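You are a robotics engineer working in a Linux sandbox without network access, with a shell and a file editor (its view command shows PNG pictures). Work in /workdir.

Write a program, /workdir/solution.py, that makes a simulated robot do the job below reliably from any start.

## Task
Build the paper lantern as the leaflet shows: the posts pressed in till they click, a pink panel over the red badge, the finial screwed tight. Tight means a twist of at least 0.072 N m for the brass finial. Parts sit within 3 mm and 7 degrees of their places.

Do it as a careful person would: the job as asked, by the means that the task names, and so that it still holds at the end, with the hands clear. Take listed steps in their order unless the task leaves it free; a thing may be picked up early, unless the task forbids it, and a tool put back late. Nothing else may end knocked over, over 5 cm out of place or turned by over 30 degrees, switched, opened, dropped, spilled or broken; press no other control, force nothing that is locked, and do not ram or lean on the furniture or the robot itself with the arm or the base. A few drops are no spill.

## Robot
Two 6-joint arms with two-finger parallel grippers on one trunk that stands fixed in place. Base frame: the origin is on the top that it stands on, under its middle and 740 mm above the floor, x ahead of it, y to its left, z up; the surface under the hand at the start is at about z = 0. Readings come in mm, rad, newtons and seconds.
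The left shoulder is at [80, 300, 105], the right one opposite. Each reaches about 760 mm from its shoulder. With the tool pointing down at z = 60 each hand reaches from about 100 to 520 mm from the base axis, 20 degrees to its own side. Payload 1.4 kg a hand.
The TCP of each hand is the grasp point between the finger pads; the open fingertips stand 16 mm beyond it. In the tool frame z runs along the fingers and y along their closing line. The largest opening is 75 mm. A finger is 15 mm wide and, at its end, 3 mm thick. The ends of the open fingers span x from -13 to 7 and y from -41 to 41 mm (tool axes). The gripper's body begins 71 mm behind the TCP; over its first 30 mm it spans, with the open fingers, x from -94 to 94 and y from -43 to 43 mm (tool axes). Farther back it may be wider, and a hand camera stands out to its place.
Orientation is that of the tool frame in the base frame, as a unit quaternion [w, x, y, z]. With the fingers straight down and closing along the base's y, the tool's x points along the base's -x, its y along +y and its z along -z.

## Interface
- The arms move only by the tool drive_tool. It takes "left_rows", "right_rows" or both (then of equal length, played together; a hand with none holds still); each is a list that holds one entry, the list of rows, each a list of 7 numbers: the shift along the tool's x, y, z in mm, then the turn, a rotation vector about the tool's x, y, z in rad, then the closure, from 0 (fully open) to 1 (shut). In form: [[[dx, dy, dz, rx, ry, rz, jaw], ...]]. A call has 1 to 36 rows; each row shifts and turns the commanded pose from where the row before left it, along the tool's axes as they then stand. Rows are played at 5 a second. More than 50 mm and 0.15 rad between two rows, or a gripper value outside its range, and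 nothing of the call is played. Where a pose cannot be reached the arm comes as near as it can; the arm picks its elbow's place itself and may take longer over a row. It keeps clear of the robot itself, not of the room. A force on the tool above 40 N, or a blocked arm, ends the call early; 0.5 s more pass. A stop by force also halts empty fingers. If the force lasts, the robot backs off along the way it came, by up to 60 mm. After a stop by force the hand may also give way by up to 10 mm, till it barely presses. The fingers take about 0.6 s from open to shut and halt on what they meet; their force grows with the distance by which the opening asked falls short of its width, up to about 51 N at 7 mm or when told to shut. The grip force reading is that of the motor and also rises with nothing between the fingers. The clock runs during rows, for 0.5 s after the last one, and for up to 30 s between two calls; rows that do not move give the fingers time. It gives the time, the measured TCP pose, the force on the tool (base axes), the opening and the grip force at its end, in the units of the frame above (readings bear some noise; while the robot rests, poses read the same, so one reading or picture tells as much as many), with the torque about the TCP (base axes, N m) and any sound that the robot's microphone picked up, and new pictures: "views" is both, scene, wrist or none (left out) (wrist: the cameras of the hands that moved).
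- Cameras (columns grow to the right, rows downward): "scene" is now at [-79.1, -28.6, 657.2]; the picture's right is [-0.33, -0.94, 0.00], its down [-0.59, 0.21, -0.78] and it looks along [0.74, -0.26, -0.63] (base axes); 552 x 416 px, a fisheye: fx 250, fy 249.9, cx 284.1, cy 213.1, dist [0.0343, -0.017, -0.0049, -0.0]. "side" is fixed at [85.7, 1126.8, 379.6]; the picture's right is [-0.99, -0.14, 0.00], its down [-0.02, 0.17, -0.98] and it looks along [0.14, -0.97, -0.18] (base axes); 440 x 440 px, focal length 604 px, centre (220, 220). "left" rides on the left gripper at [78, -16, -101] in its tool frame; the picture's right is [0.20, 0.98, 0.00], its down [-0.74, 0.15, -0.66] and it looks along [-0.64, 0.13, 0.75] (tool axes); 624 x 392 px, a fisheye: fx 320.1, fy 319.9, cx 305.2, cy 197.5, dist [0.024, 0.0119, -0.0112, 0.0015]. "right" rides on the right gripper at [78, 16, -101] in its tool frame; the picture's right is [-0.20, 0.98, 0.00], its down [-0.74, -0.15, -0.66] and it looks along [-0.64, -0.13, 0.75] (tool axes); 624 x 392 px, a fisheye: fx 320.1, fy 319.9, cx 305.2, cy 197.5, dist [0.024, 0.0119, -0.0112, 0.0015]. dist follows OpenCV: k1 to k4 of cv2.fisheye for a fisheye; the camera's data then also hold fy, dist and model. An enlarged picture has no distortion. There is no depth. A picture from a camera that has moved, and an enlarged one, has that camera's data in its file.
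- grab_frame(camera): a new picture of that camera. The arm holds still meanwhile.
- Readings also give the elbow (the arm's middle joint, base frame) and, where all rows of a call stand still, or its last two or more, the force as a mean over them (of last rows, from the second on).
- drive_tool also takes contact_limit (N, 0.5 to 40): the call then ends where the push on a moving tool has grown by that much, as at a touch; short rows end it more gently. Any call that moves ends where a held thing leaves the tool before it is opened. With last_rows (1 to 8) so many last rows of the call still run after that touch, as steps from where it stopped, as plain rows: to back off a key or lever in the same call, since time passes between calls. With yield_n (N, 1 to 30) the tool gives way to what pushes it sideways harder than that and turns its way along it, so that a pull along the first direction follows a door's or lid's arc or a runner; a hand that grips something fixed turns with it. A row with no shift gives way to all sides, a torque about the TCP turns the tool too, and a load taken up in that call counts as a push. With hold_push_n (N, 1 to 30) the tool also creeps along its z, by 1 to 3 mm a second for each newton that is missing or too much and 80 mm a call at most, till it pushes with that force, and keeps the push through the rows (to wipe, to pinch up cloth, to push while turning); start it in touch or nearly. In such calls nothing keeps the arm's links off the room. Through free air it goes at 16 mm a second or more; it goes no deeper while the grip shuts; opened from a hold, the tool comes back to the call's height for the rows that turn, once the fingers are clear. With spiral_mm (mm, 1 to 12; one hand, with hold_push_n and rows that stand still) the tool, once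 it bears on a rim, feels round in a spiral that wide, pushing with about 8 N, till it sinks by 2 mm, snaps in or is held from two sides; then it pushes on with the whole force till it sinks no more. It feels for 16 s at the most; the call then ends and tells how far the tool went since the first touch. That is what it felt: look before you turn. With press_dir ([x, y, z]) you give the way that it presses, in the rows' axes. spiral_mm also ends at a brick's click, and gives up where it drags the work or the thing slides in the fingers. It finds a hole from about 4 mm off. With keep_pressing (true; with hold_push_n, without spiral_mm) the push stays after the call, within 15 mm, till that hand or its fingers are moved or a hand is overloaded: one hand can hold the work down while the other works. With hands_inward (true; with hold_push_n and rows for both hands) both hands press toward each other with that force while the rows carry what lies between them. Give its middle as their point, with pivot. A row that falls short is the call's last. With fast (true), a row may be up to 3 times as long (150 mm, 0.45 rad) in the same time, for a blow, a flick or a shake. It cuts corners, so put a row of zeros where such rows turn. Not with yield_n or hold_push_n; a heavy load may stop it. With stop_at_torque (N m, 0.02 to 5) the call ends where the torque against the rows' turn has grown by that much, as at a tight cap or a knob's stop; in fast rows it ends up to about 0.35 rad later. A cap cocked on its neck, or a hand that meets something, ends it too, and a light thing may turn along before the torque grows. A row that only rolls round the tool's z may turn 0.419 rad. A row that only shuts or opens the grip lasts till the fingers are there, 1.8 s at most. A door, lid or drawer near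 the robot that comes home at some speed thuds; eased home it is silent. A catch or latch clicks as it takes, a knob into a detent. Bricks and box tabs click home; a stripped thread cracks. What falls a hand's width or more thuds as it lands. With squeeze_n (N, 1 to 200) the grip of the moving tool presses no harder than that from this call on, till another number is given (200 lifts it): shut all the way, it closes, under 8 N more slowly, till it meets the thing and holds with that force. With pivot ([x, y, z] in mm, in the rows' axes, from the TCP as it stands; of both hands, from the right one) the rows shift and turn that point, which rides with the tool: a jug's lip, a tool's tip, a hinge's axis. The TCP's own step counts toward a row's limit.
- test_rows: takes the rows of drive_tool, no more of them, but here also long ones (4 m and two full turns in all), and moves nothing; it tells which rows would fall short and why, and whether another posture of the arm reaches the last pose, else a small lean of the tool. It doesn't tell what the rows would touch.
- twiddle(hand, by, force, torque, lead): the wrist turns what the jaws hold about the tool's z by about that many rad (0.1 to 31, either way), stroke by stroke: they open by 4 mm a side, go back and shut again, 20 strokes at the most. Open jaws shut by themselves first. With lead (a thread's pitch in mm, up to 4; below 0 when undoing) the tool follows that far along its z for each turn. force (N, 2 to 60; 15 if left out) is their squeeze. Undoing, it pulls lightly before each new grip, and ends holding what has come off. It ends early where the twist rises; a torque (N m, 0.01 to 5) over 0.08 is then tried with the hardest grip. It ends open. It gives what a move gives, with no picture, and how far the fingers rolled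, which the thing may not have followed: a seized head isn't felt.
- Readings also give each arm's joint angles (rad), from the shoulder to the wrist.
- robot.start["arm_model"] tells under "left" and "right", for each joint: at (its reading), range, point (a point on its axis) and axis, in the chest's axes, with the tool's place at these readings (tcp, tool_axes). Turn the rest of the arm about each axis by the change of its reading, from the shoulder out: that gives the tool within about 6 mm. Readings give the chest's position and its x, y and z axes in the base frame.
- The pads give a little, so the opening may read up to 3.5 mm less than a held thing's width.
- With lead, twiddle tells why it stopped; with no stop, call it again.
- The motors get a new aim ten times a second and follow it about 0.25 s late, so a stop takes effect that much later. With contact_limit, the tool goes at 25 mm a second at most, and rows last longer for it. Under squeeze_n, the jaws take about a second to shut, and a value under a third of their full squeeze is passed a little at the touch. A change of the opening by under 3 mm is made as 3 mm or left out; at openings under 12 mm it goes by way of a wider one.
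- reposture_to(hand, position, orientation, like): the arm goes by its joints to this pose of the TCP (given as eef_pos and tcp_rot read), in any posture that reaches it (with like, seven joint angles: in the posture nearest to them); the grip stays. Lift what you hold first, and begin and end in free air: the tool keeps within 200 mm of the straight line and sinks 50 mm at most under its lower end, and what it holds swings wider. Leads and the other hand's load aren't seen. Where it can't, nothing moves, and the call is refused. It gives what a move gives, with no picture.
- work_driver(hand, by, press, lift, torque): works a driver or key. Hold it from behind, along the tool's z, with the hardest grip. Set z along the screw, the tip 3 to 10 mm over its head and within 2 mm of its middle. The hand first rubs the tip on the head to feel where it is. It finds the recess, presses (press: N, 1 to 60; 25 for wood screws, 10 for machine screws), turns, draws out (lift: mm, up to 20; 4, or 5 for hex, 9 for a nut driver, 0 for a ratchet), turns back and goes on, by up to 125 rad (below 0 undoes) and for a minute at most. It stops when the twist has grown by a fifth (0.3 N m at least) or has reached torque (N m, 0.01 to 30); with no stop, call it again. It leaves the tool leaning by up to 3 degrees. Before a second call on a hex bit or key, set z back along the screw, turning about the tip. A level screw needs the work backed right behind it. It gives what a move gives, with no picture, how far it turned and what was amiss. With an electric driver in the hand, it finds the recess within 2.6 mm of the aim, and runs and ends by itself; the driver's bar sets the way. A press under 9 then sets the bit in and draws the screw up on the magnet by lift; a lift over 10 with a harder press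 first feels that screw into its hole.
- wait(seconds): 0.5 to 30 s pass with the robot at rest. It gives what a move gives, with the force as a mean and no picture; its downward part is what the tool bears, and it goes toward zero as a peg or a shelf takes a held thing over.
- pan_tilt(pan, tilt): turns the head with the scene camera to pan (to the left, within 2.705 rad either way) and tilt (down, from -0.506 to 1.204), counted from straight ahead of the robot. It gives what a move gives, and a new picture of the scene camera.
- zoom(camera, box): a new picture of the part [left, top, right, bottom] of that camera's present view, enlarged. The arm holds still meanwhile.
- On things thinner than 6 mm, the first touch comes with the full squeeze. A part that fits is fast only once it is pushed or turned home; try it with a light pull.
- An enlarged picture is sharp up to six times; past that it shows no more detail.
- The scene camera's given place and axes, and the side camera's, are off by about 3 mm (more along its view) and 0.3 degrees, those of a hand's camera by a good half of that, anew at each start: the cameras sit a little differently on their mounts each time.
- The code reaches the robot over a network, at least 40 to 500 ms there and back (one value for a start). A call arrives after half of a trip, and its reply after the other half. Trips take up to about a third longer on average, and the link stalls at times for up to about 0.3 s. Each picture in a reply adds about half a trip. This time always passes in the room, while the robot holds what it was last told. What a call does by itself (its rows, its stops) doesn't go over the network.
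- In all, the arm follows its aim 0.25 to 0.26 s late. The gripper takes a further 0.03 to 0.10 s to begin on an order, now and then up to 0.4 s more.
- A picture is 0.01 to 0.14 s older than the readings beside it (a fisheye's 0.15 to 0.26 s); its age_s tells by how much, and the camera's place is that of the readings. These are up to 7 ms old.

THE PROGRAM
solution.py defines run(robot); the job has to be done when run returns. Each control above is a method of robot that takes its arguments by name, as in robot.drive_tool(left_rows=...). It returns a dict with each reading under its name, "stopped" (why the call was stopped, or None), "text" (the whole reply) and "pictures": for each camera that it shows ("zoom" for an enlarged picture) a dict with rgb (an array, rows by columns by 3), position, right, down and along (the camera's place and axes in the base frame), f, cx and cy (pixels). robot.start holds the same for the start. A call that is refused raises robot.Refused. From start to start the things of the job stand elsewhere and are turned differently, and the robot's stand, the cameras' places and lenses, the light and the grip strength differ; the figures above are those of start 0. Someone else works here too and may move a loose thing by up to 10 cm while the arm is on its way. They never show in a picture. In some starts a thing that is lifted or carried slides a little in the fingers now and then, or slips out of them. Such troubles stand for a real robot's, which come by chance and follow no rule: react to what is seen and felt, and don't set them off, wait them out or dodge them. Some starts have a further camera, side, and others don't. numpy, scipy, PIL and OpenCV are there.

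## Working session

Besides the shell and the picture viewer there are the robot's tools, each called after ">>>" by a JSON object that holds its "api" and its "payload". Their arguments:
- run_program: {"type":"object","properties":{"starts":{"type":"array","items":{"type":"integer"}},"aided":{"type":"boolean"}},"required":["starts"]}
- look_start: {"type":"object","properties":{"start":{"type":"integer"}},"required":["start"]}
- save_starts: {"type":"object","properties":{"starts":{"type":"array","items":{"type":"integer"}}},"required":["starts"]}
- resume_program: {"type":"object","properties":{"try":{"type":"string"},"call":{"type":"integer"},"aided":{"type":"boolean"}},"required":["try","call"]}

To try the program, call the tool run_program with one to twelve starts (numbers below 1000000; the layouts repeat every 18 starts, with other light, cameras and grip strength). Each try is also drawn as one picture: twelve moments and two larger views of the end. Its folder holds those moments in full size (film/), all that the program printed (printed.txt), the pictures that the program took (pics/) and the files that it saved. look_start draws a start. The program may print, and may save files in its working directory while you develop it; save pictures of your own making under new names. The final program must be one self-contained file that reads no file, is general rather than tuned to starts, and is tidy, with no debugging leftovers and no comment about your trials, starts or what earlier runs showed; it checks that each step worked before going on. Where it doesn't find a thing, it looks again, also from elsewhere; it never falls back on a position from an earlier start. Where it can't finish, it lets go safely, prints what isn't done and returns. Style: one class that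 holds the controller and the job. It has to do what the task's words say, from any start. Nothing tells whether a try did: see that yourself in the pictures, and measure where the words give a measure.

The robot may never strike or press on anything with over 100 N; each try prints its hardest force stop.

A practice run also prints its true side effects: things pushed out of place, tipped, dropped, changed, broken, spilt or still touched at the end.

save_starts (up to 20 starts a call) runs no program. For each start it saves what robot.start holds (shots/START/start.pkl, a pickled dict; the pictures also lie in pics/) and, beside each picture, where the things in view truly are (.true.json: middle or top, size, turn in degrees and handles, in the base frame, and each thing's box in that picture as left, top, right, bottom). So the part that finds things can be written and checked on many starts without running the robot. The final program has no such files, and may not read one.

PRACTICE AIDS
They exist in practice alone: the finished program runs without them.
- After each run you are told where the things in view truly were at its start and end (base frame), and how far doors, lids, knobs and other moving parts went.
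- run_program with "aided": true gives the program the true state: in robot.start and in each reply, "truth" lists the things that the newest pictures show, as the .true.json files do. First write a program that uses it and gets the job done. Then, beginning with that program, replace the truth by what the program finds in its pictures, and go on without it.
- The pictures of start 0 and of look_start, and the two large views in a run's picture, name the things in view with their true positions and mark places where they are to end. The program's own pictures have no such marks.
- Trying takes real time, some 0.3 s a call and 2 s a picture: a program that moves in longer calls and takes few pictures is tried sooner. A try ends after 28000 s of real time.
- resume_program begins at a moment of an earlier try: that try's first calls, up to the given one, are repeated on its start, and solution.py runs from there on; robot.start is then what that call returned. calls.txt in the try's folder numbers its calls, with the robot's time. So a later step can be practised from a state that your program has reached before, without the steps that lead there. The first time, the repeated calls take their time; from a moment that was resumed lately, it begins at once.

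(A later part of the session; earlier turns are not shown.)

```bash
cd /workdir; grep -E "===|placed|truth|lower|lined|sighted|SLOT|heard|loose|stop" runs/025_start4/log.txt | cut -c1-190
```

```text
#9 t13    loose base scene f661 276.0 -164.0 0.0 merit 1.08 score 0.84 share 1.00 at 276.3 -165.1 -0.1 lean 0
#11 t16    loose base scene f1551 276.3 -165.1 0.0 merit 0.83 score 0.64 share 1.00 at 275.4 -164.7 -0.1 lean 0
#11 t16    loose base scene f482 465.0 526.0 0.0 merit 0.08 score 0.14 share 1.00 at 412.8 478.6 -0.1 lean 0
#11 t16    loose base scene f772 357.0 523.0 0.0 merit 0.22 score 0.29 share 1.00 at 330.5 445.8 -0.1 lean 0
#11 t16    loose base scene f712 237.0 -800.0 0.0 merit 0.12 score 0.13 share 0.97 at 229.2 -751.6 -0.0 lean 0
#11 t16    loose base scene f482 54.0 217.0 0.0 merit 0.44 score 0.39 share 0.57 at 76.3 256.4 0.0 lean 0
#11 t16    loose kit scene f482 372.0 103.0 0.0 merit 0.91 score 0.77 share 1.00 at 324.6 -4.4 -0.1 lean 0
#12 t16    loose kit scene f573 372.0 103.0 0.0 merit 0.84 score 0.69 share 1.00 at 324.4 -3.6 -0.1 lean 0
#12 t16    loose frame scene f661 228.0 -131.0 0.0 merit 0.24 score 0.21 share 1.00 at 270.2 -146.1 5.4 lean 1
#12 t16    loose frame scene f712 225.0 -206.0 0.0 merit 0.22 score 0.19 share 1.00 at 220.3 -202.1 3.5 lean 0
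#12 t16    loose roof scene f712 426.0 -395.0 0.0 merit 0.94 score 0.70 share 0.89 at 436.0 -403.5 6.1 lean 2
#13 t16    loose roof scene f1540 436.5 -403.0 0.0 merit 1.10 score 0.92 share 0.90 at 434.0 -403.1 7.1 lean 0
#13 t16    loose light scene f712 294.0 -800.0 0.0 merit 0.28 score 0.18 share 0.84 at 305.2 -809.1 6.2 lean 17
#13 t16    loose light scene f712 153.0 -800.0 0.0 merit 0.52 score 0.34 share 1.00 at 150.2 -809.6 6.2 lean 17
#13 t16    loose light scene f712 252.0 -212.0 0.0 merit 0.46 score 0.37 share 1.00 at 244.6 -215.1 6.1 lean 17
#13 t16    loose light scene f482 528.0 -47.0 0.0 merit 0.55 score 0.48 share 1.00 at 538.3 -66.9 6.1 lean 17
#13 t16    loose light scene f661 528.0 -47.0 0.0 merit 0.25 score 0.13 share 0.99 at 541.7 -40.4 7.2 lean 18
#17 t33    loose base scene f671 276.0 -164.0 0.0 merit 1.12 score 0.89 share 1.00 at 279.5 -165.5 0.0 lean 0
#18 t33    loose base scene f1570 279.5 -165.5 0.0 merit 1.01 score 0.82 share 1.00 at 279.6 -165.5 0.0 lean 0
#18 t33    loose frame scene f663 240.0 -419.0 0.0 merit 0.99 score 0.75 share 0.27 at 209.1 -445.8 5.1 lean 1
#19 t33    loose frame scene f1403 208.8 -446.0 0.0 merit 0.94 score 0.70 share 0.27 at 208.7 -445.2 5.3 lean 2
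#19 t33    loose frame scene f671 237.0 -416.0 0.0 merit 0.99 score 0.76 share 0.36 at 207.0 -443.7 5.5 lean 4
#20 t33    loose frame scene f1423 205.6 -442.4 0.0 merit 0.95 score 0.72 share 0.27 at 208.5 -445.1 5.5 lean 2
#20 t33    loose light scene f663 168.0 -800.0 0.0 merit 0.29 score 0.20 share 0.80 at 181.0 -808.5 6.3 lean 17
#20 t33    loose light scene f663 102.0 -800.0 0.0 merit 0.47 score 0.31 share 1.00 at 105.3 -811.6 6.4 lean 17
#20 t33    loose light scene f671 528.0 -47.0 0.0 merit 0.38 score 0.28 share 0.98 at 540.8 -46.5 7.3 lean 20
#20 t33    loose light scene f535 528.0 -47.0 0.0 merit 0.52 score 0.47 share 1.00 at 537.9 -67.1 6.3 lean 18
#20 t33    loose light scene f663 522.0 -338.0 0.0 merit 0.46 score 0.32 share 1.00 at 532.7 -343.8 6.1 lean 18
#23 t33    loose frame scene f663 240.0 -419.0 0.0 merit 0.98 score 0.75 share 0.27 at 209.1 -445.8 5.1 lean 1
#24 t33    loose frame scene f1403 208.9 -445.9 0.0 merit 0.91 score 0.68 share 0.27 at 208.8 -445.3 5.3 lean 2
#24 t33    loose frame scene f671 237.0 -416.0 0.0 merit 0.99 score 0.76 share 0.37 at 208.1 -444.7 6.6 lean 1
#25 t33    loose frame scene f1403 207.7 -445.0 0.0 merit 0.94 score 0.70 share 0.27 at 208.7 -445.2 5.4 lean 2
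#25 t33    loose light scene f663 168.0 -800.0 0.0 merit 0.28 score 0.19 share 0.80 at 181.0 -808.5 6.3 lean 17
#25 t33    loose light scene f663 102.0 -800.0 0.0 merit 0.43 score 0.28 share 1.00 at 108.0 -811.7 6.3 lean 17
#25 t33    loose light scene f671 528.0 -47.0 0.0 merit 0.36 score 0.27 share 1.00 at 540.8 -46.5 7.2 lean 20
#25 t33    loose light scene f535 528.0 -47.0 0.0 merit 0.55 score 0.50 share 1.00 at 537.9 -67.0 6.3 lean 18
#25 t33    loose light scene f663 522.0 -338.0 0.0 merit 0.46 score 0.33 share 1.00 at 531.8 -343.2 6.8 lean 18
#27 t51    loose frame right camera f320 204.0 -485.0 0.0 merit 0.67 score 0.51 share 0.65 at 206.9 -454.0 8.2 lean 3
#27 t51    loose frame right camera f320 285.0 -230.0 0.0 merit 0.64 score 0.56 share 0.76 at 278.9 -188.3 6.9 lean 1
#27 t51    loose light right camera f320 210.0 -800.0 0.0 merit 0.21 score 0.27 share 0.65 at 212.6 -756.6 5.1 lean 17
#27 t51    loose light right camera f320 99.0 -785.0 0.0 merit 0.55 score 0.33 share 1.00 at 92.1 -805.3 6.3 lean 17
#27 t51    loose light right camera f320 267.0 -230.0 0.0 merit 0.40 score 0.35 share 0.82 at 253.1 -233.8 6.9 lean 17
#27 t51    loose light right camera f320 189.0 -404.0 0.0 merit 0.50 score 0.36 share 0.33 at 203.2 -406.4 5.8 lean 17
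#27 t51    loose light right camera f320 150.0 -452.0 0.0 merit 0.30 score 0.29 share 0.67 at 168.4 -441.2 4.4 lean 3
#27 t51    loose finial right camera f320 216.0 -455.0 0.0 None
#29 t51    loose frame scene f663 243.0 -422.0 0.0 merit 1.00 score 0.76 share 0.29 at 209.0 -445.7 5.2 lean 1
#30 t51    loose frame scene f1403 208.7 -445.8 0.0 merit 0.94 score 0.70 share 0.29 at 208.7 -445.2 5.3 lean 2
#30 t51    loose frame scene f671 240.0 -419.0 0.0 merit 1.01 score 0.77 share 0.38 at 208.7 -445.5 5.4 lean 1
#31 t51    loose frame scene f1418 208.3 -445.8 0.0 merit 0.94 score 0.70 share 0.29 at 208.6 -445.1 5.4 lean 2
#31 t51    loose light scene f663 156.0 -800.0 0.0 merit 0.24 score 0.16 share 1.00 at 154.1 -808.0 6.2 lean 17
#31 t51    loose light scene f663 102.0 -800.0 0.0 merit 0.49 score 0.31 share 0.99 at 102.4 -808.6 6.1 lean 17
#31 t51    loose light scene f671 528.0 -47.0 0.0 merit 0.40 score 0.27 share 0.84 at 540.8 -38.0 6.6 lean 17
#31 t51    loose light scene f663 522.0 -338.0 0.0 merit 0.45 score 0.31 share 1.00 at 535.2 -346.6 6.3 lean 16
#31 t51    loose light scene f671 522.0 -338.0 0.0 merit 0.45 score 0.32 share 1.00 at 532.5 -343.8 6.1 lean 18
#33 t64    loose frame right camera f320 366.0 -674.0 0.0 merit 0.19 score 0.20 share 1.00 at 356.2 -634.9 5.6 lean 0
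#33 t64    loose light right camera f320 375.0 -680.0 0.0 merit 0.78 score 0.66 share 1.00 at 375.5 -682.5 5.0 lean 1
#33 t64    loose light right camera f320 513.0 -437.0 0.0 merit 0.46 score 0.43 share 0.74 at 496.7 -448.8 3.5 lean 0
#35 t69    loose frame scene f663 240.0 -410.0 0.0 merit 1.06 score 0.89 share 0.15 at 209.2 -445.6 5.8 lean 1
#36 t69    loose frame scene f1403 208.9 -445.5 0.0 merit 1.02 score 0.79 share 0.15 at 210.6 -447.3 3.8 lean 1
#36 t69    loose light scene f663 213.0 -800.0 0.0 merit 0.26 score 0.17 share 0.75 at 232.5 -811.5 6.1 lean 17
#36 t69    loose light scene f663 102.0 -800.0 0.0 merit 0.39 score 0.25 share 1.00 at 97.9 -811.0 6.6 lean 17
#36 t69    loose light scene f663 522.0 -338.0 0.0 merit 0.46 score 0.32 share 1.00 at 535.2 -346.6 6.3 lean 16
#36 t69    loose light scene f663 522.0 -371.0 0.0 merit 0.40 score 0.31 share 0.99 at 529.4 -376.0 6.2 lean 18
#36 t69    loose light scene f663 84.0 -233.0 0.0 None
#37 t69    loose frame scene f663 240.0 -410.0 0.0 merit 1.05 score 0.88 share 0.15 at 209.3 -445.6 5.8 lean 1
#38 t69    loose frame scene f1403 208.9 -445.5 0.0 merit 1.04 score 0.80 share 0.14 at 209.5 -446.0 5.5 lean 1
#38 t69    loose light scene f663 213.0 -800.0 0.0 merit 0.26 score 0.18 share 0.90 at 225.1 -811.6 6.2 lean 17
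#38 t69    loose light scene f663 102.0 -800.0 0.0 merit 0.53 score 0.33 share 1.00 at 98.0 -808.6 6.1 lean 17
#38 t69    loose light scene f663 522.0 -338.0 0.0 merit 0.46 score 0.32 share 1.00 at 535.3 -346.2 6.3 lean 16
#38 t69    loose light scene f663 522.0 -371.0 0.0 merit 0.47 score 0.38 share 0.98 at 527.3 -375.1 6.4 lean 18
#38 t69    loose light scene f663 84.0 -230.0 0.0 None
#40 t78    loose frame right camera f320 210.0 -512.0 0.0 merit 0.19 score 0.18 share 1.00 at 248.8 -525.6 4.9 lean 0
#40 t78    loose light right camera f320 366.0 -683.0 0.0 merit 0.77 score 0.57 share 1.00 at 372.8 -693.1 5.4 lean 17
#40 t78    loose light right camera f320 0.0 -800.0 0.0 merit 0.26 score 0.17 share 1.00 at -10.0 -813.4 6.4 lean 17
#40 t78    loose finial right camera f320 309.0 -581.0 0.0 merit 0.90 score 0.66 share 1.00 at 305.0 -572.0 15.7 lean 90
#41 t78    loose frame scene f663 240.0 -419.0 0.0 merit 0.97 score 0.74 share 0.28 at 208.2 -444.8 6.5 lean 1
#42 t78    loose frame scene f1403 207.8 -445.0 0.0 merit 0.94 score 0.70 share 0.27 at 208.4 -444.9 5.8 lean 2
#42 t78    loose light scene f663 171.0 -800.0 0.0 merit 0.29 score 0.20 share 0.76 at 189.5 -811.6 6.4 lean 17
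#42 t78    loose light scene f663 102.0 -800.0 0.0 merit 0.46 score 0.29 share 1.00 at 107.7 -807.8 6.3 lean 18
#42 t78    loose light scene f663 522.0 -338.0 0.0 merit 0.45 score 0.31 share 1.00 at 535.3 -346.3 6.3 lean 16
#42 t78    loose light scene f663 522.0 -371.0 0.0 merit 0.42 score 0.33 share 1.00 at 526.3 -374.7 5.7 lean 18
#42 t78    loose light scene f663 84.0 -230.0 0.0 merit 0.41 score 0.25 share 0.77 at 65.3 -230.3 5.6 lean 16
#44 t88    loose frame right camera f320 186.0 -473.0 0.0 merit 0.83 score 0.74 share 0.95 at 208.3 -457.6 10.3 lean 9
#44 t88    loose light right camera f320 360.0 -698.0 0.0 merit 0.78 score 0.54 share 0.92 at 365.0 -710.3 4.9 lean 1
#44 t88    loose light right camera f320 255.0 -446.0 0.0 merit 0.37 score 0.38 share 1.00 at 231.7 -443.7 5.2 lean 17
=== PRINT cannot find the frame, the light
#47 t88    loose frame scene f663 243.0 -422.0 0.0 merit 0.98 score 0.75 share 0.31 at 206.5 -443.2 6.2 lean 3
#48 t88    loose frame scene f1403 205.0 -442.1 0.0 merit 0.94 score 0.70 share 0.32 at 208.4 -444.9 5.5 lean 3
#48 t88    loose frame scene f671 243.0 -422.0 0.0 merit 0.96 score 0.73 share 0.41 at 206.3 -442.9 6.4 lean 3
#49 t88    loose frame scene f1403 204.8 -441.9 0.0 merit 0.94 score 0.71 share 0.32 at 208.3 -444.8 5.6 lean 3
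#49 t88    loose light scene f663 126.0 -800.0 0.0 merit 0.31 score 0.19 share 1.00 at 129.9 -808.9 6.1 lean 17
#49 t88    loose light scene f671 528.0 -47.0 0.0 merit 0.39 score 0.26 share 0.84 at 540.8 -38.1 6.6 lean 17
#49 t88    loose light scene f535 528.0 -47.0 0.0 merit 0.54 score 0.49 share 1.00 at 537.9 -67.1 6.3 lean 18
#49 t88    loose light scene f663 522.0 -338.0 0.0 merit 0.45 score 0.31 share 1.00 at 535.3 -346.3 6.3 lean 16
#49 t88    loose light scene f671 522.0 -338.0 0.0 merit 0.46 score 0.32 share 0.99 at 532.6 -343.6 6.2 lean 18
#52 t88    loose frame scene f663 246.0 -428.0 0.0 merit 0.95 score 0.71 share 0.32 at 209.0 -445.7 5.0 lean 1
#53 t88    loose frame scene f1418 208.6 -445.9 0.0 merit 0.97 score 0.74 share 0.32 at 208.5 -445.0 5.3 lean 3
#53 t88    loose frame scene f671 243.0 -422.0 0.0 merit 0.98 score 0.75 share 0.42 at 208.8 -445.5 5.2 lean 1
#54 t88    loose frame scene f1418 208.3 -445.9 0.0 merit 0.95 score 0.72 share 0.32 at 208.5 -445.0 5.3 lean 3
#54 t88    loose light scene f663 126.0 -800.0 0.0 merit 0.32 score 0.19 share 0.92 at 138.7 -811.9 6.3 lean 17
#54 t88    loose light scene f671 528.0 -47.0 0.0 merit 0.41 score 0.28 share 0.84 at 540.8 -38.1 6.6 lean 17
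#54 t88    loose light scene f535 528.0 -47.0 0.0 merit 0.54 score 0.49 share 1.00 at 537.9 -67.1 6.4 lean 18
#54 t88    loose light scene f663 522.0 -338.0 0.0 merit 0.45 score 0.31 share 1.00 at 535.3 -346.3 6.3 lean 16
#54 t88    loose light scene f671 522.0 -338.0 0.0 merit 0.46 score 0.33 share 1.00 at 532.6 -343.5 6.2 lean 17
#57 t88    loose frame scene f663 243.0 -425.0 0.0 merit 0.97 score 0.74 share 0.31 at 208.1 -444.8 6.1 lean 1
#58 t88    loose frame scene f1403 207.7 -445.1 0.0 merit 0.91 score 0.68 share 0.32 at 208.6 -445.1 5.2 lean 3
#58 t88    loose frame scene f671 240.0 -419.0 0.0 merit 0.98 score 0.74 share 0.42 at 208.7 -445.5 5.3 lean 1
#59 t88    loose frame scene f1418 208.2 -445.8 0.0 merit 0.97 score 0.74 share 0.32 at 208.4 -445.0 5.4 lean 3
#59 t88    loose light scene f663 126.0 -800.0 0.0 merit 0.34 score 0.21 share 0.90 at 136.1 -808.9 6.0 lean 17
#59 t88    loose light scene f535 528.0 -47.0 0.0 merit 0.52 score 0.47 share 1.00 at 537.9 -67.1 6.4 lean 18
#59 t88    loose light scene f671 528.0 -47.0 0.0 merit 0.39 score 0.26 share 0.84 at 540.8 -38.1 6.6 lean 17
#59 t88    loose light scene f663 522.0 -338.0 0.0 merit 0.45 score 0.31 share 1.00 at 535.3 -346.3 6.3 lean 16
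#59 t88    loose light scene f671 522.0 -338.0 0.0 merit 0.46 score 0.33 share 1.00 at 532.5 -343.8 6.1 lean 18
#61 t112    loose frame right camera f320 195.0 -425.0 0.0 merit 0.79 score 0.72 share 0.93 at 212.0 -444.1 7.8 lean 10
#61 t112    loose frame right camera f320 357.0 -656.0 0.0 merit 0.21 score 0.24 share 0.93 at 333.5 -625.8 6.5 lean 2
#61 t112    loose light right camera f320 360.0 -674.0 0.0 merit 0.99 score 0.87 share 1.00 at 361.9 -671.6 4.5 lean 4
#63 t118    loose frame scene f663 237.0 -431.0 0.0 merit 0.96 score 0.77 share 0.55 at 205.3 -441.9 7.0 lean 5
#64 t118    loose frame scene f1403 202.8 -441.6 0.0 merit 0.87 score 0.75 share 0.55 at 204.9 -440.8 8.3 lean 6
#66 t124    loose frame right camera f320 213.0 -512.0 0.0 merit 0.64 score 0.59 share 1.00 at 214.5 -467.6 6.6 lean 2
#68 t129    loose frame scene f663 237.0 -431.0 0.0 merit 0.96 score 0.77 share 0.55 at 205.4 -441.9 7.0 lean 5
#69 t129    loose frame scene f1403 202.8 -441.6 0.0 merit 0.86 score 0.72 share 0.55 at 204.9 -440.8 8.3 lean 6
#71 t136    loose frame right camera f320 45.0 -89.0 0.0 merit 0.23 score 0.24 share 0.77 at 32.6 -81.8 6.1 lean 0
#71 t136    loose frame right camera f320 189.0 -440.0 0.0 merit 0.91 score 0.71 share 0.68 at 204.3 -465.5 12.7 lean 4
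#81 t166 === pick light right tilt 8 z 29
#89 t186 === place light
#93 t193 === MOVED light 0.1 -0.5 3.8 | 0.6 1.2 0.4
#93 t193    sighted True rel -1.2 2.7 22.7 | 0.9 1.8 0.5
   truth light [275.0, -167.0, 60.0] -42.0 2 est 276.9 -168.6 60.4 68.3 2.1
#95 t200    lined [0. 0.] rel 0.2 -0.5 16.0 | 0.0 0.3 0.2
#96 t202    lower (1,) rel -0.1 -0.3 4.6 | -0.1 -0.1 -0.2
#97 t203    lower (np.float64(1.5),) rel -0.1 -0.1 4.5 | -0.2 -0.1 -0.1
#101 t207 placed light 0.4 0.2 -0.1 | -0.0 0.1 0.0
   truth light [277.0, -167.0, 38.0] -43.0 0 est 279.2 -168.7 37.6 67.7 0.2
#101 t207 === pick post 1 right tilt 8 z 88
#111 t225 === place post 1
#115 t230    sighted True rel -2.2 0.5 18.9 | 0.1 0.6 0.2
   truth post 1 [313.0, -118.0, 100.0] -172.0 1 est 316.1 -119.3 99.5 -82.0 0.5
#117 t237    lined [0. 0.] rel -0.2 -0.6 13.6 | -0.1 -0.1 0.1
#118 t239    lower (0,) rel 0.5 -1.4 8.9 | 0.1 -0.1 0.4
#119 t240    lower (20,) rel -1.2 1.6 20.1 | 0.3 0.1 -0.1
#122 t242    sighted True rel 0.5 -1.1 18.1 | -0.2 -0.2 0.1
   truth post 1 [312.0, -120.0, 99.0] -172.0 0 est 315.0 -121.3 98.7 -82.2 0.3
#124 t249    lined [0. 0.] rel -0.2 0.5 15.2 | 0.0 -0.1 0.2
#125 t252    lower (0,) rel -0.5 0.7 0.6 | 0.1 -0.0 -0.1
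#126 t253    lower (np.int64(0),) rel -0.2 0.5 0.5 | 0.1 -0.0 0.1
   #128 drive_tool ['heard: snap']
#133 t260 === MOVED post 1 0.3 0.9 -2.9 | -0.8 0.2 0.6
=== PRINT the post 1 sits badly
#133 t260 === pick post 1 right tilt 8 z 88
#139 t272 === place post 1
#140 t273    lower (20,) rel -2.3 1.6 7.6 | -1.0 -0.2 -0.3
#143 t275 === MOVED base -0.3 10.4 0.0 | 0.0 0.0 -1.0
#143 t275 === MOVED post 1 -0.4 2.7 0.7 | 2.0 0.4 0.1
#143 t275    sighted True rel -5.9 -4.5 9.4 | 1.8 0.7 1.1
   truth post 1 [317.0, -113.0, 90.0] -172.0 2 est 320.2 -114.6 90.0 -82.0 1.9
#148 t288    lined [0. 0.] rel 0.4 1.0 12.9 | 0.1 -0.2 -0.6
#149 t290    lower (0,) rel -0.9 0.0 0.5 | 0.1 0.2 0.3
#150 t291    lower (np.int64(0),) rel -0.1 -0.8 0.5 | -0.0 0.1 0.1
   #157 drive_tool ['stops so far: 1, the hardest at 40 N', 'stopped in row 3 (right hand): the force on the tool passed its limit at 40 N (the readings are from after the stop); the command
=== PRINT the right arm was stopped in row 3 (right hand): the force on the tool passed its limit at 40 N (the readings are from after the stop); the commanded pose is now the measured one
#157 t301 === place post 1
   #158 drive_tool ['stops so far: 1, the hardest at 40 N']
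#158 t303    lower (20,) rel 0.2 -1.1 13.4 | -0.3 -0.1 0.2
   #159 drive_tool ['stops so far: 1, the hardest at 40 N']
#161 t305 === LOSE base
   truth base [286.0, -164.0, 26.0] -83.0 0 est 289.7 -166.9 13.2 -83.1 0.1
=== PRINT the base is not where it was
   #162 drive_tool ['stops so far: 1, the hardest at 40 N']
#164 t311    loose base scene f671 525.0 -383.0 0.0 merit 0.45 score 0.30 share 0.71 at 499.5 -389.5 0.0 lean 0
#164 t311    loose base scene f535 33.0 10.0 0.0 merit 0.38 score 0.32 share 1.00 at -9.9 -5.3 -0.0 lean 0
   #165 drive_tool ['stops so far: 1, the hardest at 40 N']
#167 t318    loose base scene f663 87.0 -731.0 0.0 merit 0.54 score 0.32 share 0.89 at 90.5 -773.4 -0.0 lean 0
#167 t318    loose base scene f663 525.0 -800.0 0.0 merit 0.31 score 0.29 share 0.80 at 514.2 -751.5 -0.0 lean 0
#167 t318    loose base scene f663 87.0 -230.0 0.0 merit 0.25 score 0.25 share 0.43 at 69.5 -266.3 -0.0 lean 0
   #168 drive_tool ['stops so far: 1, the hardest at 40 N']
#171 t324    loose base scene f663 501.0 -500.0 0.0 merit 0.22 score 0.19 share 0.54 at 528.4 -533.5 0.0 lean 0
#171 t324    loose base scene f671 504.0 -500.0 0.0 merit 0.32 score 0.21 share 0.52 at 463.5 -494.3 0.0 lean 0
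#171 t324    loose base scene f663 252.0 -800.0 0.0 merit 0.15 score 0.16 share 0.69 at 290.6 -797.5 0.0 lean 0
#171 t324    loose base scene f663 141.0 -800.0 0.0 merit 0.24 score 0.23 share 1.00 at 118.5 -759.3 -0.0 lean 0
#171 t324    loose base scene f535 30.0 10.0 0.0 merit 0.41 score 0.34 share 1.00 at -7.8 -6.8 -0.0 lean 0
   #172 drive_tool ['stops so far: 1, the hardest at 40 N']
#174 t330    loose base scene f663 153.0 -800.0 0.0 merit 0.15 score 0.16 share 0.86 at 189.3 -797.3 0.0 lean 0
#174 t330    loose base scene f663 87.0 -230.0 0.0 merit 0.29 score 0.29 share 0.28 at 69.5 -266.3 0.0 lean 0
   #175 drive_tool ['stops so far: 1, the hardest at 40 N']
#177 t334    loose base scene f663 207.0 -800.0 0.0 merit 0.13 score 0.14 share 0.73 at 249.4 -796.3 0.0 lean 0
#177 t334    loose base scene f663 150.0 -800.0 0.0 merit 0.17 score 0.16 share 1.00 at 156.7 -834.5 -0.0 lean 0
#177 t334    loose base scene f663 420.0 -542.0 0.0 merit 0.40 score 0.34 share 0.55 at 463.4 -581.9 0.0 lean 0
#177 t334    loose base scene f671 423.0 -545.0 0.0 merit 0.36 score 0.38 share 0.68 at 434.3 -514.0 -0.0 lean 0
#177 t334    loose base scene f663 504.0 -602.0 0.0 merit 0.44 score 0.39 share 0.45 at 474.6 -600.2 0.0 lean 0
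   #178 drive_tool ['stops so far: 1, the hardest at 40 N']
   #179 drive_tool ['stops so far: 1, the hardest at 40 N']
=== PRINT cannot find the base
   #180 drive_tool ['stops so far: 1, the hardest at 40 N']
#182 t343    loose base scene f535 30.0 10.0 0.0 merit 0.40 score 0.34 share 1.00 at -7.9 -6.7 -0.0 lean 0
#182 t343    loose base scene f671 414.0 -542.0 0.0 merit 0.42 score 0.25 share 0.45 at 434.7 -597.5 -0.0 lean 0
   #183 drive_tool ['stops so far: 1, the hardest at 40 N']
#186 t348    loose base scene f663 90.0 -731.0 0.0 merit 0.58 score 0.35 share 0.89 at 88.9 -767.0 -0.0 lean 0
#186 t348    loose base scene f663 519.0 -800.0 0.0 merit 0.32 score 0.30 share 0.81 at 513.2 -757.7 -0.0 lean 0
#186 t348    loose base scene f535 30.0 10.0 0.0 merit 0.42 score 0.34 share 1.00 at -7.9 -6.8 -0.0 lean 0
#186 t348    loose base scene f663 87.0 -230.0 0.0 merit 0.18 score 0.18 share 0.30 at 69.3 -266.5 -0.0 lean 0
#186 t348    loose base scene f671 60.0 -203.0 0.0 merit 0.44 score 0.39 share 0.63 at 83.4 -258.4 0.0 lean 0
   #187 drive_tool ['stops so far: 1, the hardest at 40 N']
#190 t356    loose base scene f663 501.0 -500.0 0.0 merit 0.35 score 0.33 share 0.59 at 531.4 -534.7 -0.0 lean 0
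#190 t356    loose base scene f671 504.0 -500.0 0.0 merit 0.36 score 0.24 share 0.57 at 535.2 -536.6 0.0 lean 0
#190 t356    loose base scene f663 258.0 -800.0 0.0 merit 0.15 score 0.15 share 0.83 at 260.4 -759.8 -0.0 lean 0
#190 t356    loose base scene f663 141.0 -800.0 0.0 merit 0.18 score 0.19 share 1.00 at 114.9 -759.0 0.0 lean 0
#190 t356    loose base scene f535 33.0 10.0 0.0 merit 0.39 score 0.31 share 1.00 at -7.8 -6.8 -0.0 lean 0
   #191 drive_tool ['stops so far: 1, the hardest at 40 N']
#193 t362    loose base scene f663 156.0 -800.0 0.0 merit 0.17 score 0.18 share 0.86 at 191.2 -796.8 0.0 lean 0
#193 t362    loose base scene f663 87.0 -230.0 0.0 merit 0.21 score 0.20 share 0.32 at 71.6 -266.8 0.0 lean 0
   #194 drive_tool ['stops so far: 1, the hardest at 40 N']
#196 t366    loose base scene f663 210.0 -800.0 0.0 merit 0.17 score 0.17 share 0.75 at 253.1 -798.4 0.0 lean 0
#196 t366    loose base scene f663 147.0 -800.0 0.0 merit 0.20 score 0.21 share 1.00 at 117.6 -759.3 -0.0 lean 0
#196 t366    loose base scene f663 414.0 -539.0 0.0 merit 0.45 score 0.44 share 0.54 at 435.7 -564.8 0.0 lean 0
#196 t366    loose base scene f671 417.0 -542.0 0.0 merit 0.46 score 0.29 share 0.54 at 432.7 -607.6 0.0 lean 0
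#196 t366    loose base scene f663 87.0 -230.0 0.0 merit 0.23 score 0.23 share 0.40 at 69.5 -265.6 -0.0 lean 0
   #197 drive_tool ['stops so far: 1, the hardest at 40 N']
   #198 drive_tool ['stops so far: 1, the hardest at 40 N']
=== PRINT cannot find the base
=== PRINT The lantern is not finished: cannot find the base
   #199 drive_tool ['stops so far: 1, the hardest at 40 N']
   #200 drive_tool ['stops so far: 1, the hardest at 40 N']
   #201 drive_tool ['stops so far: 1, the hardest at 40 N']
   #202 drive_tool ['stops so far: 1, the hardest at 40 N']
   #203 drive_tool ['stops so far: 1, the hardest at 40 N']
   #204 drive_tool ['stops so far: 1, the hardest at 40 N']
   #205 drive_tool ['stops so far: 1, the hardest at 40 N']
#205 t385 === LOSE post 1
   truth post 1 [315.0, -119.0, 85.0] -171.0 3 est 321.2 -120.4 83.4 -80.9 2.0
   #206 drive_tool ['stops so far: 1, the hardest at 40 N']
   #207 drive_tool ['stops so far: 1, the hardest at 40 N']
=== PRINT calls 207 pics 103 clock 389.1 real 584
```

View /workdir/runs/025_start4/film.png

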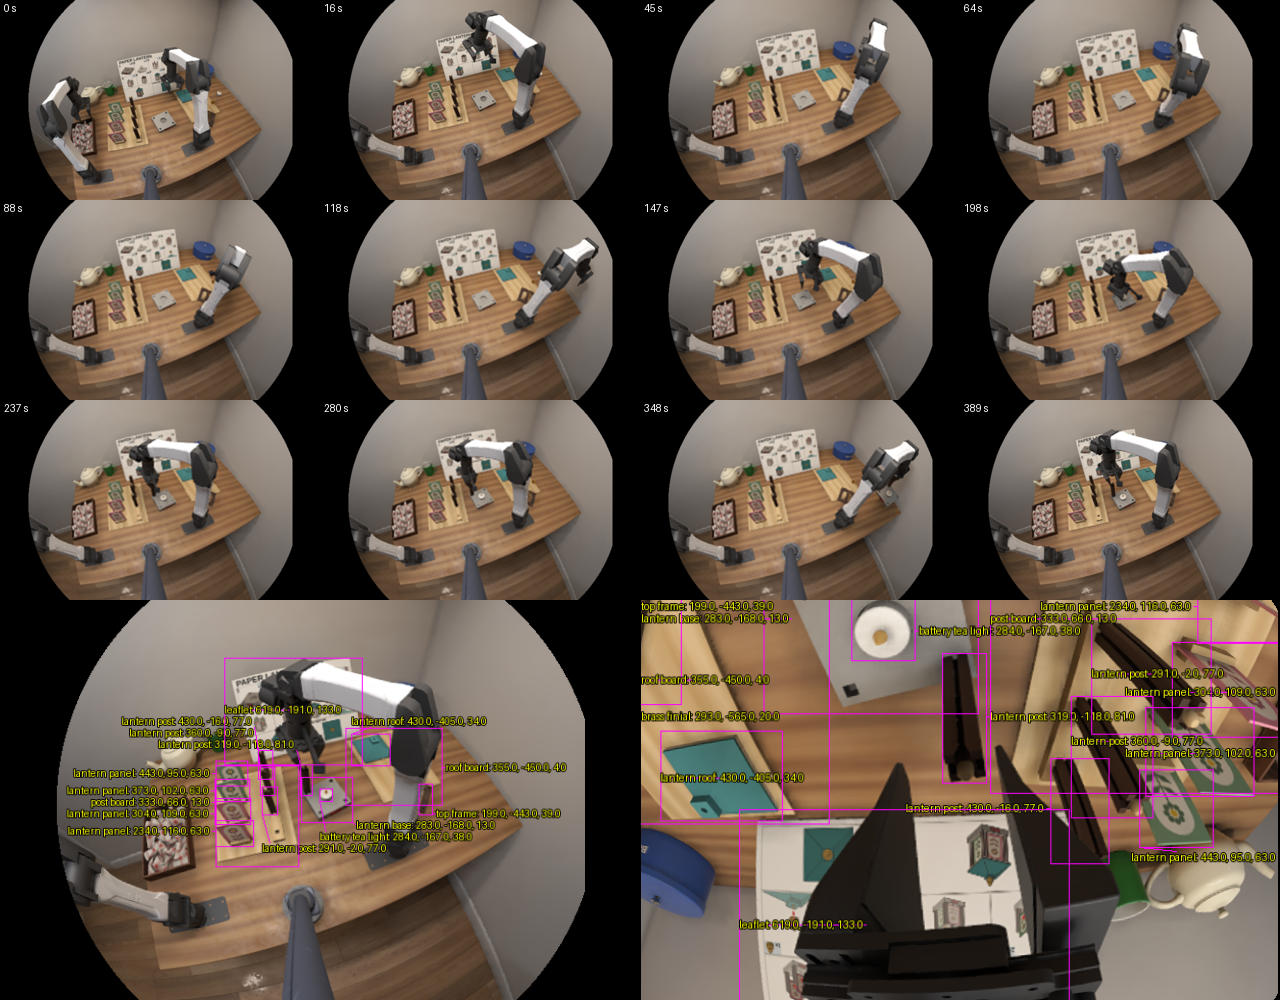

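```bash
cd /workdir && grep -E "===|placed|truth|SLOT|STROKE|TWIST|heard|lined|sighted" runs/025_start5/log.txt | grep -v "lower" | cut -c1-130 | awk 'NR>0' | head -230
```

```text
#25 t52 === pick light right tilt 44 z 26
#34 t69 === place light
#39 t78 === MOVED light 0.6 3.5 2.3 | 2.1 -1.5 1.5
#39 t78    sighted True rel -0.5 3.1 25.6 | 2.1 -1.3 1.6
   truth light [317.0, 250.0, 64.0] 0.0 2 est 321.1 251.3 63.0 -26.1 2.5
#44 t91    lined [0. 0.] rel 2.0 -0.8 13.4 | -0.2 -0.1 -0.4
#49 t96    sighted True rel -2.1 -0.1 20.4 | 0.0 0.1 0.5
   truth light [315.0, 249.0, 58.0] -1.0 1 est 318.7 249.8 57.8 -27.3 0.3
#53 t107    lined [0. 0.] rel 0.4 0.2 15.4 | -0.1 -0.1 -0.1
#58 t112    sighted True rel -0.9 -2.8 15.4 | -0.7 0.2 -0.1
   truth light [315.0, 246.0, 53.0] -2.0 3 est 318.5 247.0 52.8 -27.9 0.8
#62 t124    lined [1.2 0. ] rel 0.4 -0.1 15.7 | -0.1 0.1 0.5
#67 t129    sighted True rel -0.2 -0.2 21.7 | -1.0 0.5 -0.4
   truth light [316.0, 248.0, 60.0] -1.0 2 est 320.5 249.0 59.1 -28.2 1.2
#69 t135    lined [-1.2  0. ] rel -1.0 -0.2 15.3 | -0.2 -0.1 -0.1
#74 t140    sighted True rel 0.2 1.0 22.9 | 0.4 0.2 -0.3
   truth light [317.0, 248.0, 61.0] -1.0 1 est 320.9 249.4 60.3 -28.1 0.5
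#75 t145    lined [0.  1.2] rel 0.1 1.1 18.7 | 0.1 0.1 0.0
#80 t151    sighted True rel -1.7 -0.6 20.2 | -0.3 0.2 -0.0
   truth light [314.0, 247.0, 58.0] -1.0 2 est 318.5 248.9 57.5 -27.8 0.5
#83 t159    lined [ 0.  -1.2] rel -0.1 -1.3 14.5 | -0.4 0.1 -0.1
#88 t164    sighted True rel 0.1 -0.8 21.7 | -0.4 0.3 -0.1
   truth light [316.0, 246.0, 60.0] -1.0 2 est 320.0 247.8 59.1 -27.9 0.6
#93 t176    lined [1.8 1.2] rel 3.1 1.1 16.6 | -0.0 0.2 -0.4
#98 t182    sighted True rel -0.4 -0.7 18.6 | -0.4 0.4 0.1
   truth light [315.0, 246.0, 57.0] -1.0 3 est 319.5 248.0 56.0 -27.7 0.6
#103 t194    lined [-1.8 -1.2] rel -0.7 -0.8 18.0 | 0.2 0.3 -0.0
#108 t199    sighted True rel -0.7 0.5 25.8 | 0.6 0.2 -0.1
   truth light [315.0, 247.0, 64.0] -1.0 2 est 319.6 248.7 63.2 -27.8 0.7
#109 t204    lined [ 1.8 -1.2] rel 2.0 -1.3 18.6 | 0.1 -0.1 0.1
#114 t210    sighted True rel -0.7 -0.3 23.8 | -0.8 0.6 -0.7
   truth light [315.0, 247.0, 62.0] -1.0 2 est 319.6 248.5 61.1 -28.4 1.1
#116 t216    lined [-1.8  1.2] rel -1.5 1.3 14.0 | -0.4 0.2 0.0
#122 t223 placed light 0.4 -0.0 0.1 | 0.0 0.1 -0.0
   truth light [318.0, 249.0, 38.0] 1.0 0 est 320.0 247.9 37.4 -27.8 0.2
#134 t258 === pick post 2 left tilt 8 z 88
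#142 t272 === place post 2
#146 t276    sighted True rel -6.1 0.5 17.2 | 0.2 1.2 -0.3
   truth post 2 [356.0, 207.0, 98.0] -88.0 1 est 359.3 207.1 97.5 2.1 1.4
#148 t282    lined [0. 0.] rel -0.5 0.1 13.6 | -0.0 0.1 -0.2
   #153 drive_tool ['heard: snap']
#158 t294 placed post 2 0.2 -0.0 -0.1 | -0.1 0.2 -0.0
   truth post 2 [361.0, 207.0, 81.0] -88.0 0 est 364.4 207.2 80.1 2.4 0.3
#158 t294 === pick post 1 left tilt 8 z 88
#165 t309 === place post 1
#168 t312    sighted True rel -1.8 0.4 18.7 | 0.4 0.5 -0.4
   truth post 1 [356.0, 292.0, 100.0] -88.0 1 est 359.1 292.9 99.1 2.0 0.8
#170 t318    lined [0. 0.] rel -0.0 0.3 12.9 | 0.1 -0.1 0.1
   #174 drive_tool ['heard: snap']
#179 t328 placed post 1 0.3 0.2 -0.4 | -0.1 0.3 0.1
   truth post 1 [358.0, 293.0, 81.0] -88.0 0 est 360.8 293.2 80.0 2.5 0.4
#179 t328 === pick post 3 left tilt 8 z 88
#189 t345 === place post 3
#194 t352    sighted True rel -1.4 -2.1 16.7 | -0.2 0.2 -0.1
   truth post 3 [274.0, 201.0, 97.0] -88.0 0 est 276.7 201.5 97.1 2.3 0.3
#197 t361    lined [0. 0.] rel 0.6 0.3 14.2 | 0.1 -0.1 -0.0
#202 t366    sighted True rel 0.1 -1.0 18.4 | -0.0 -0.0 -0.1
   truth post 3 [275.0, 203.0, 99.0] -88.0 0 est 277.9 202.4 98.8 2.3 0.1
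#206 t377    lined [0. 0.] rel -0.6 0.1 13.4 | 0.0 0.1 -0.1
   #209 drive_tool ['heard: snap']
#214 t387 placed post 3 0.3 -0.0 -0.1 | -0.1 0.2 0.1
   truth post 3 [275.0, 204.0, 81.0] -87.0 0 est 278.2 203.4 80.3 2.5 0.3
#214 t387 === pick post 4 left tilt 12 z 88
#223 t405 === place post 4
#227 t410    sighted True rel 0.9 -3.6 17.9 | -0.3 -0.0 -0.3
   truth post 4 [272.0, 286.0, 99.0] -88.0 0 est 275.2 285.9 98.5 2.2 0.3
#228 t415    lined [0. 0.] rel -0.5 -0.3 14.2 | 0.0 0.1 0.1
#233 t420    sighted True rel 1.1 0.1 18.0 | 0.1 0.0 0.1
   truth post 4 [272.0, 289.0, 99.0] -87.0 0 est 275.3 289.5 98.6 2.6 0.2
#237 t431    lined [0. 0.] rel 0.1 0.3 14.0 | 0.1 0.2 0.0
   #241 drive_tool ['heard: snap']
#246 t442 placed post 4 0.3 0.2 -0.1 | -0.1 0.2 0.1
   truth post 4 [272.0, 289.0, 81.0] -88.0 0 est 274.6 289.7 80.5 2.6 0.3
#246 t442 === pick pink panel 1 left tilt 20 z 55
#256 t466 === place pink panel 1
#262 t480 === MOVED pink panel 1 2.0 0.1 -6.9 | -0.2 -1.8 -0.1
#262 t480    sighted True rel -0.8 -41.3 57.0 | 1.1 -8.0 14.6
   truth pink panel 1 [317.0, 240.0, 138.0] 107.0 8 est 319.7 239.8 137.3 107.2 8.1
#266 t488    sighted True rel -2.9 2.5 123.6 | -11.9 -2.7 1.2
   truth pink panel 1 [260.0, 240.0, 203.0] 94.0 12 est 262.6 239.7 203.4 94.0 12.2
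#268 t494    lined [0. 0.] rel 0.8 1.2 117.6 | -10.6 -4.1 0.5
#269 t497    SLOT True rel 0.5 -2.1 98.1 | -5.8 -0.3 0.1
#276 t507 placed pink panel 1 -0.3 0.1 -0.3 | 0.2 0.0 -0.2
   truth pink panel 1 [273.0, 246.0, 81.0] 93.0 0 est 276.0 245.6 80.7 92.4 0.3
#276 t507 === pick pink panel 2 left tilt 20 z 68
#286 t531 === place pink panel 2
#290 t541    sighted True rel -3.0 1.8 126.0 | -10.8 -5.1 1.1
   truth pink panel 2 [347.0, 242.0, 206.0] 94.0 12 est 350.4 241.3 205.7 94.1 11.9
#293 t549    lined [0. 0.] rel 2.4 0.7 121.2 | -10.5 -5.7 0.5
#294 t552    SLOT True rel 0.9 -2.6 97.6 | -5.8 -0.5 0.3
#302 t565 placed pink panel 2 -0.3 0.2 -0.5 | 0.2 -0.0 -0.4
   truth pink panel 2 [359.0, 250.0, 81.0] 93.0 0 est 362.0 249.5 80.3 92.2 0.4
#302 t565 === pick green panel 3 left tilt 24 z 95
#312 t588 === place green panel 3
#316 t594    sighted True rel -25.2 60.6 258.1 | 18.3 28.8 -5.6
   truth green panel 3 [320.0, 162.0, 329.0] -178.0 34 est 323.3 161.9 329.4 -178.4 34.0
#319 t599    sighted True rel 0.6 2.8 130.1 | 0.1 9.1 0.1
   truth green panel 3 [308.0, 202.0, 210.0] -177.0 9 est 311.9 201.8 210.2 -177.3 9.0
#321 t605    lined [0. 0.] rel -1.4 1.1 122.7 | -0.0 8.8 0.1
#322 t608    SLOT True rel -0.0 0.6 99.8 | -0.0 2.5 0.2
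#330 t620 placed green panel 3 -0.3 0.2 0.2 | 0.3 -0.2 -0.2
   truth green panel 3 [319.0, 206.0, 81.0] -177.0 0 est 321.1 205.0 81.0 -177.7 0.3
#330 t620 === pick green panel 4 left tilt 32 z 95
#342 t642 === place green panel 4
#346 t649 === MOVED green panel 4 0.3 0.3 -3.6 | 0.1 0.6 0.3
#346 t649    sighted True rel 14.2 53.3 132.3 | 8.9 6.3 -11.0
   truth green panel 4 [297.0, 246.0, 212.0] 172.0 11 est 299.9 245.7 212.2 172.1 10.7
#349 t654    sighted True rel 1.8 0.8 130.3 | -0.0 8.8 -0.2
   truth green panel 4 [304.0, 289.0, 211.0] -178.0 9 est 307.0 289.3 210.6 -177.6 8.7
#352 t662    lined [0. 0.] rel -0.5 0.8 122.0 | 0.1 8.9 -0.1
#353 t664    SLOT True rel 0.4 0.6 98.7 | -0.2 2.4 0.2
#361 t676 placed green panel 4 -0.0 0.0 0.1 | 0.1 -0.1 -0.1
   truth green panel 4 [315.0, 291.0, 81.0] -177.0 0 est 317.1 291.1 81.0 -177.6 0.2
#362 t682 === pick frame left tilt 24 z 41
#371 t700 === place frame
#375 t709 === MOVED frame 0.7 -2.8 -0.5 | -0.1 0.0 0.2
#375 t709    sighted True rel 2.4 -3.3 15.3 | -0.4 0.2 0.2
   truth frame [313.0, 245.0, 184.0] 93.0 0 est 316.2 245.3 184.1 -87.2 0.6
#378 t718    lined [0. 0.] rel -0.2 0.1 10.2 | 0.1 0.2 -0.0
#386 t727 placed frame -0.6 0.0 0.4 | -0.1 -0.1 0.4
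   truth frame [316.0, 249.0, 169.0] 93.0 0 est 319.0 248.4 169.2 -87.0 0.2
#386 t727 === pick roof left tilt 32 z 55
#395 t743 === place roof
#399 t749 === MOVED roof 0.3 3.1 -4.2 | 0.9 -0.3 0.5
#399 t749    sighted True rel -3.1 3.4 64.7 | 0.7 -0.2 0.5
   truth roof [313.0, 245.0, 230.0] -177.0 1 est 316.1 244.3 231.1 93.1 0.9
#403 t760    lined [0. 0.] rel -0.6 0.5 63.5 | 0.1 0.4 -0.3
#412 t772 placed roof -0.1 0.1 0.7 | 0.0 0.0 -0.0
   truth roof [316.0, 248.0, 167.0] -177.0 0 est 318.9 247.9 167.0 92.5 0.2
#414 t784 === pick finial right tilt 68 z 12
#418 t791 === LOSE finial
   truth finial [487.0, -120.0, 20.0] 167.0 85 est 498.3 -122.8 15.8 -92.9 87.6
=== PRINT the finial is not where it was
#426 t804 === pick finial right tilt 68 z 12
#442 t836 === LOSE finial
   truth finial [355.0, -4.0, 27.0] -178.0 33 est 358.2 -3.3 25.5 -31.0 30.7
#447 t849 === pick finial left tilt 28 z 18
#462 t876    sighted True rel 1.9 5.9 19.2 | -0.9 0.3 0.2
   truth finial [310.0, 251.0, 227.0] -101.0 1 est 313.0 251.1 226.5 84.0 0.8
#465 t883    lined [3.89 3.89] rel 3.5 4.6 13.5 | -0.2 0.0 -0.0
#471 t888    sighted True rel 3.5 3.2 13.5 | 0.1 0.1 -0.0
   truth finial [313.0, 252.0, 220.0] -101.0 0 est 316.0 252.5 220.7 83.7 0.2
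#474 t895    lined [0. 0.] rel -0.1 0.1 12.3 | 0.1 -0.1 -0.1
#478 t903    STROKE True h 4.96
#481 t903    sighted True rel -0.3 -0.7 5.8 | 0.1 -0.2 0.1
   truth finial [317.0, 248.0, 213.0] 158.0 0 est 319.4 248.2 213.0 83.8 0.3
#486 t917    STROKE True h 5.79
#490 t930    STROKE True h 5.52
#494 t943    STROKE True h 5.24
#498 t956    STROKE True h 4.96
#501 t956    sighted True rel -1.0 -0.6 4.4 | 0.2 -0.3 0.1
   truth finial [316.0, 248.0, 212.0] 126.0 0 est 319.5 247.6 211.6 83.9 0.5
#505 t970    STROKE True h 4.37
#509 t982    STROKE True h 4.09
#515 t997    STROKE True h 3.81
#519 t1009    STROKE True h 3.54
#522 t1009    sighted True rel -0.8 -1.0 3.0 | 0.3 -0.2 0.1
   truth finial [316.0, 248.0, 211.0] 90.0 0 est 320.1 247.7 210.2 83.8 0.5
#526 t1023    STROKE True h 3.03
#530 t1035    STROKE True h 2.75
#534 t1048    STROKE True h 2.47
#539 t1061    STROKE True h 2.19
#542 t1061    sighted True rel -1.4 -1.1 1.9 | 0.4 -0.4 0.1
   truth finial [316.0, 248.0, 210.0] 56.0 0 est 320.1 247.1 209.1 83.8 0.7
#546 t1075    STROKE True h 1.95
#550 t1087    STROKE True h 1.67
#554 t1100    STROKE True h 1.39
#559 t1114    STROKE True h 1.12
#562 t1114    sighted True rel -1.5 -1.4 0.7 | 0.5 -0.4 0.1
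   truth finial [316.0, 248.0, 208.0] 24.0 0 est 320.6 246.9 207.8 83.7 0.8
#566 t1129    STROKE True h 0.68
#570 t1142    STROKE True h 0.41
#574 t1156    STROKE True h 0.13
#579 t1171    STROKE True h 0.00
#582 t1171    sighted True rel -1.5 -1.7 -0.4 | 0.6 -0.4 0.1
   truth finial [317.0, 248.0, 207.0] -9.0 0 est 321.0 246.8 206.8 83.7 0.8
#586 t1186    STROKE True h 0.00
#590 t1200    STROKE True h 0.00
#592 t1204    TWIST 0.097 w 32.8
#593 t1206    TWIST 0.091 w 32.8
#594 t1207    TWIST 0.070 w 32.8
#595 t1208    TWIST 0.061 w 32.8
#596 t1210    TWIST 0.107 w 32.8
#597 t1211    TWIST 0.073 w 32.8
#600 t1216    TWIST 0.136 w 23.0
#601 t1217    TWIST 0.173 w 23.0
#602 t1218    TWIST 0.111 w 22.9
#603 t1220    TWIST 0.059 w 22.9
#604 t1221    TWIST 0.126 w 22.9
#605 t1222    TWIST 0.081 w 22.9
#606 t1224    TWIST 0.130 w 22.9
#607 t1225    TWIST 0.113 w 22.9
#611 t1231    TWIST 0.189 w 23.0
#612 t1232    TWIST 0.266 w 23.0
=== PRINT The lantern is built.
=== PRINT calls 617 pics 158 clock 1243.7 real 1851
```

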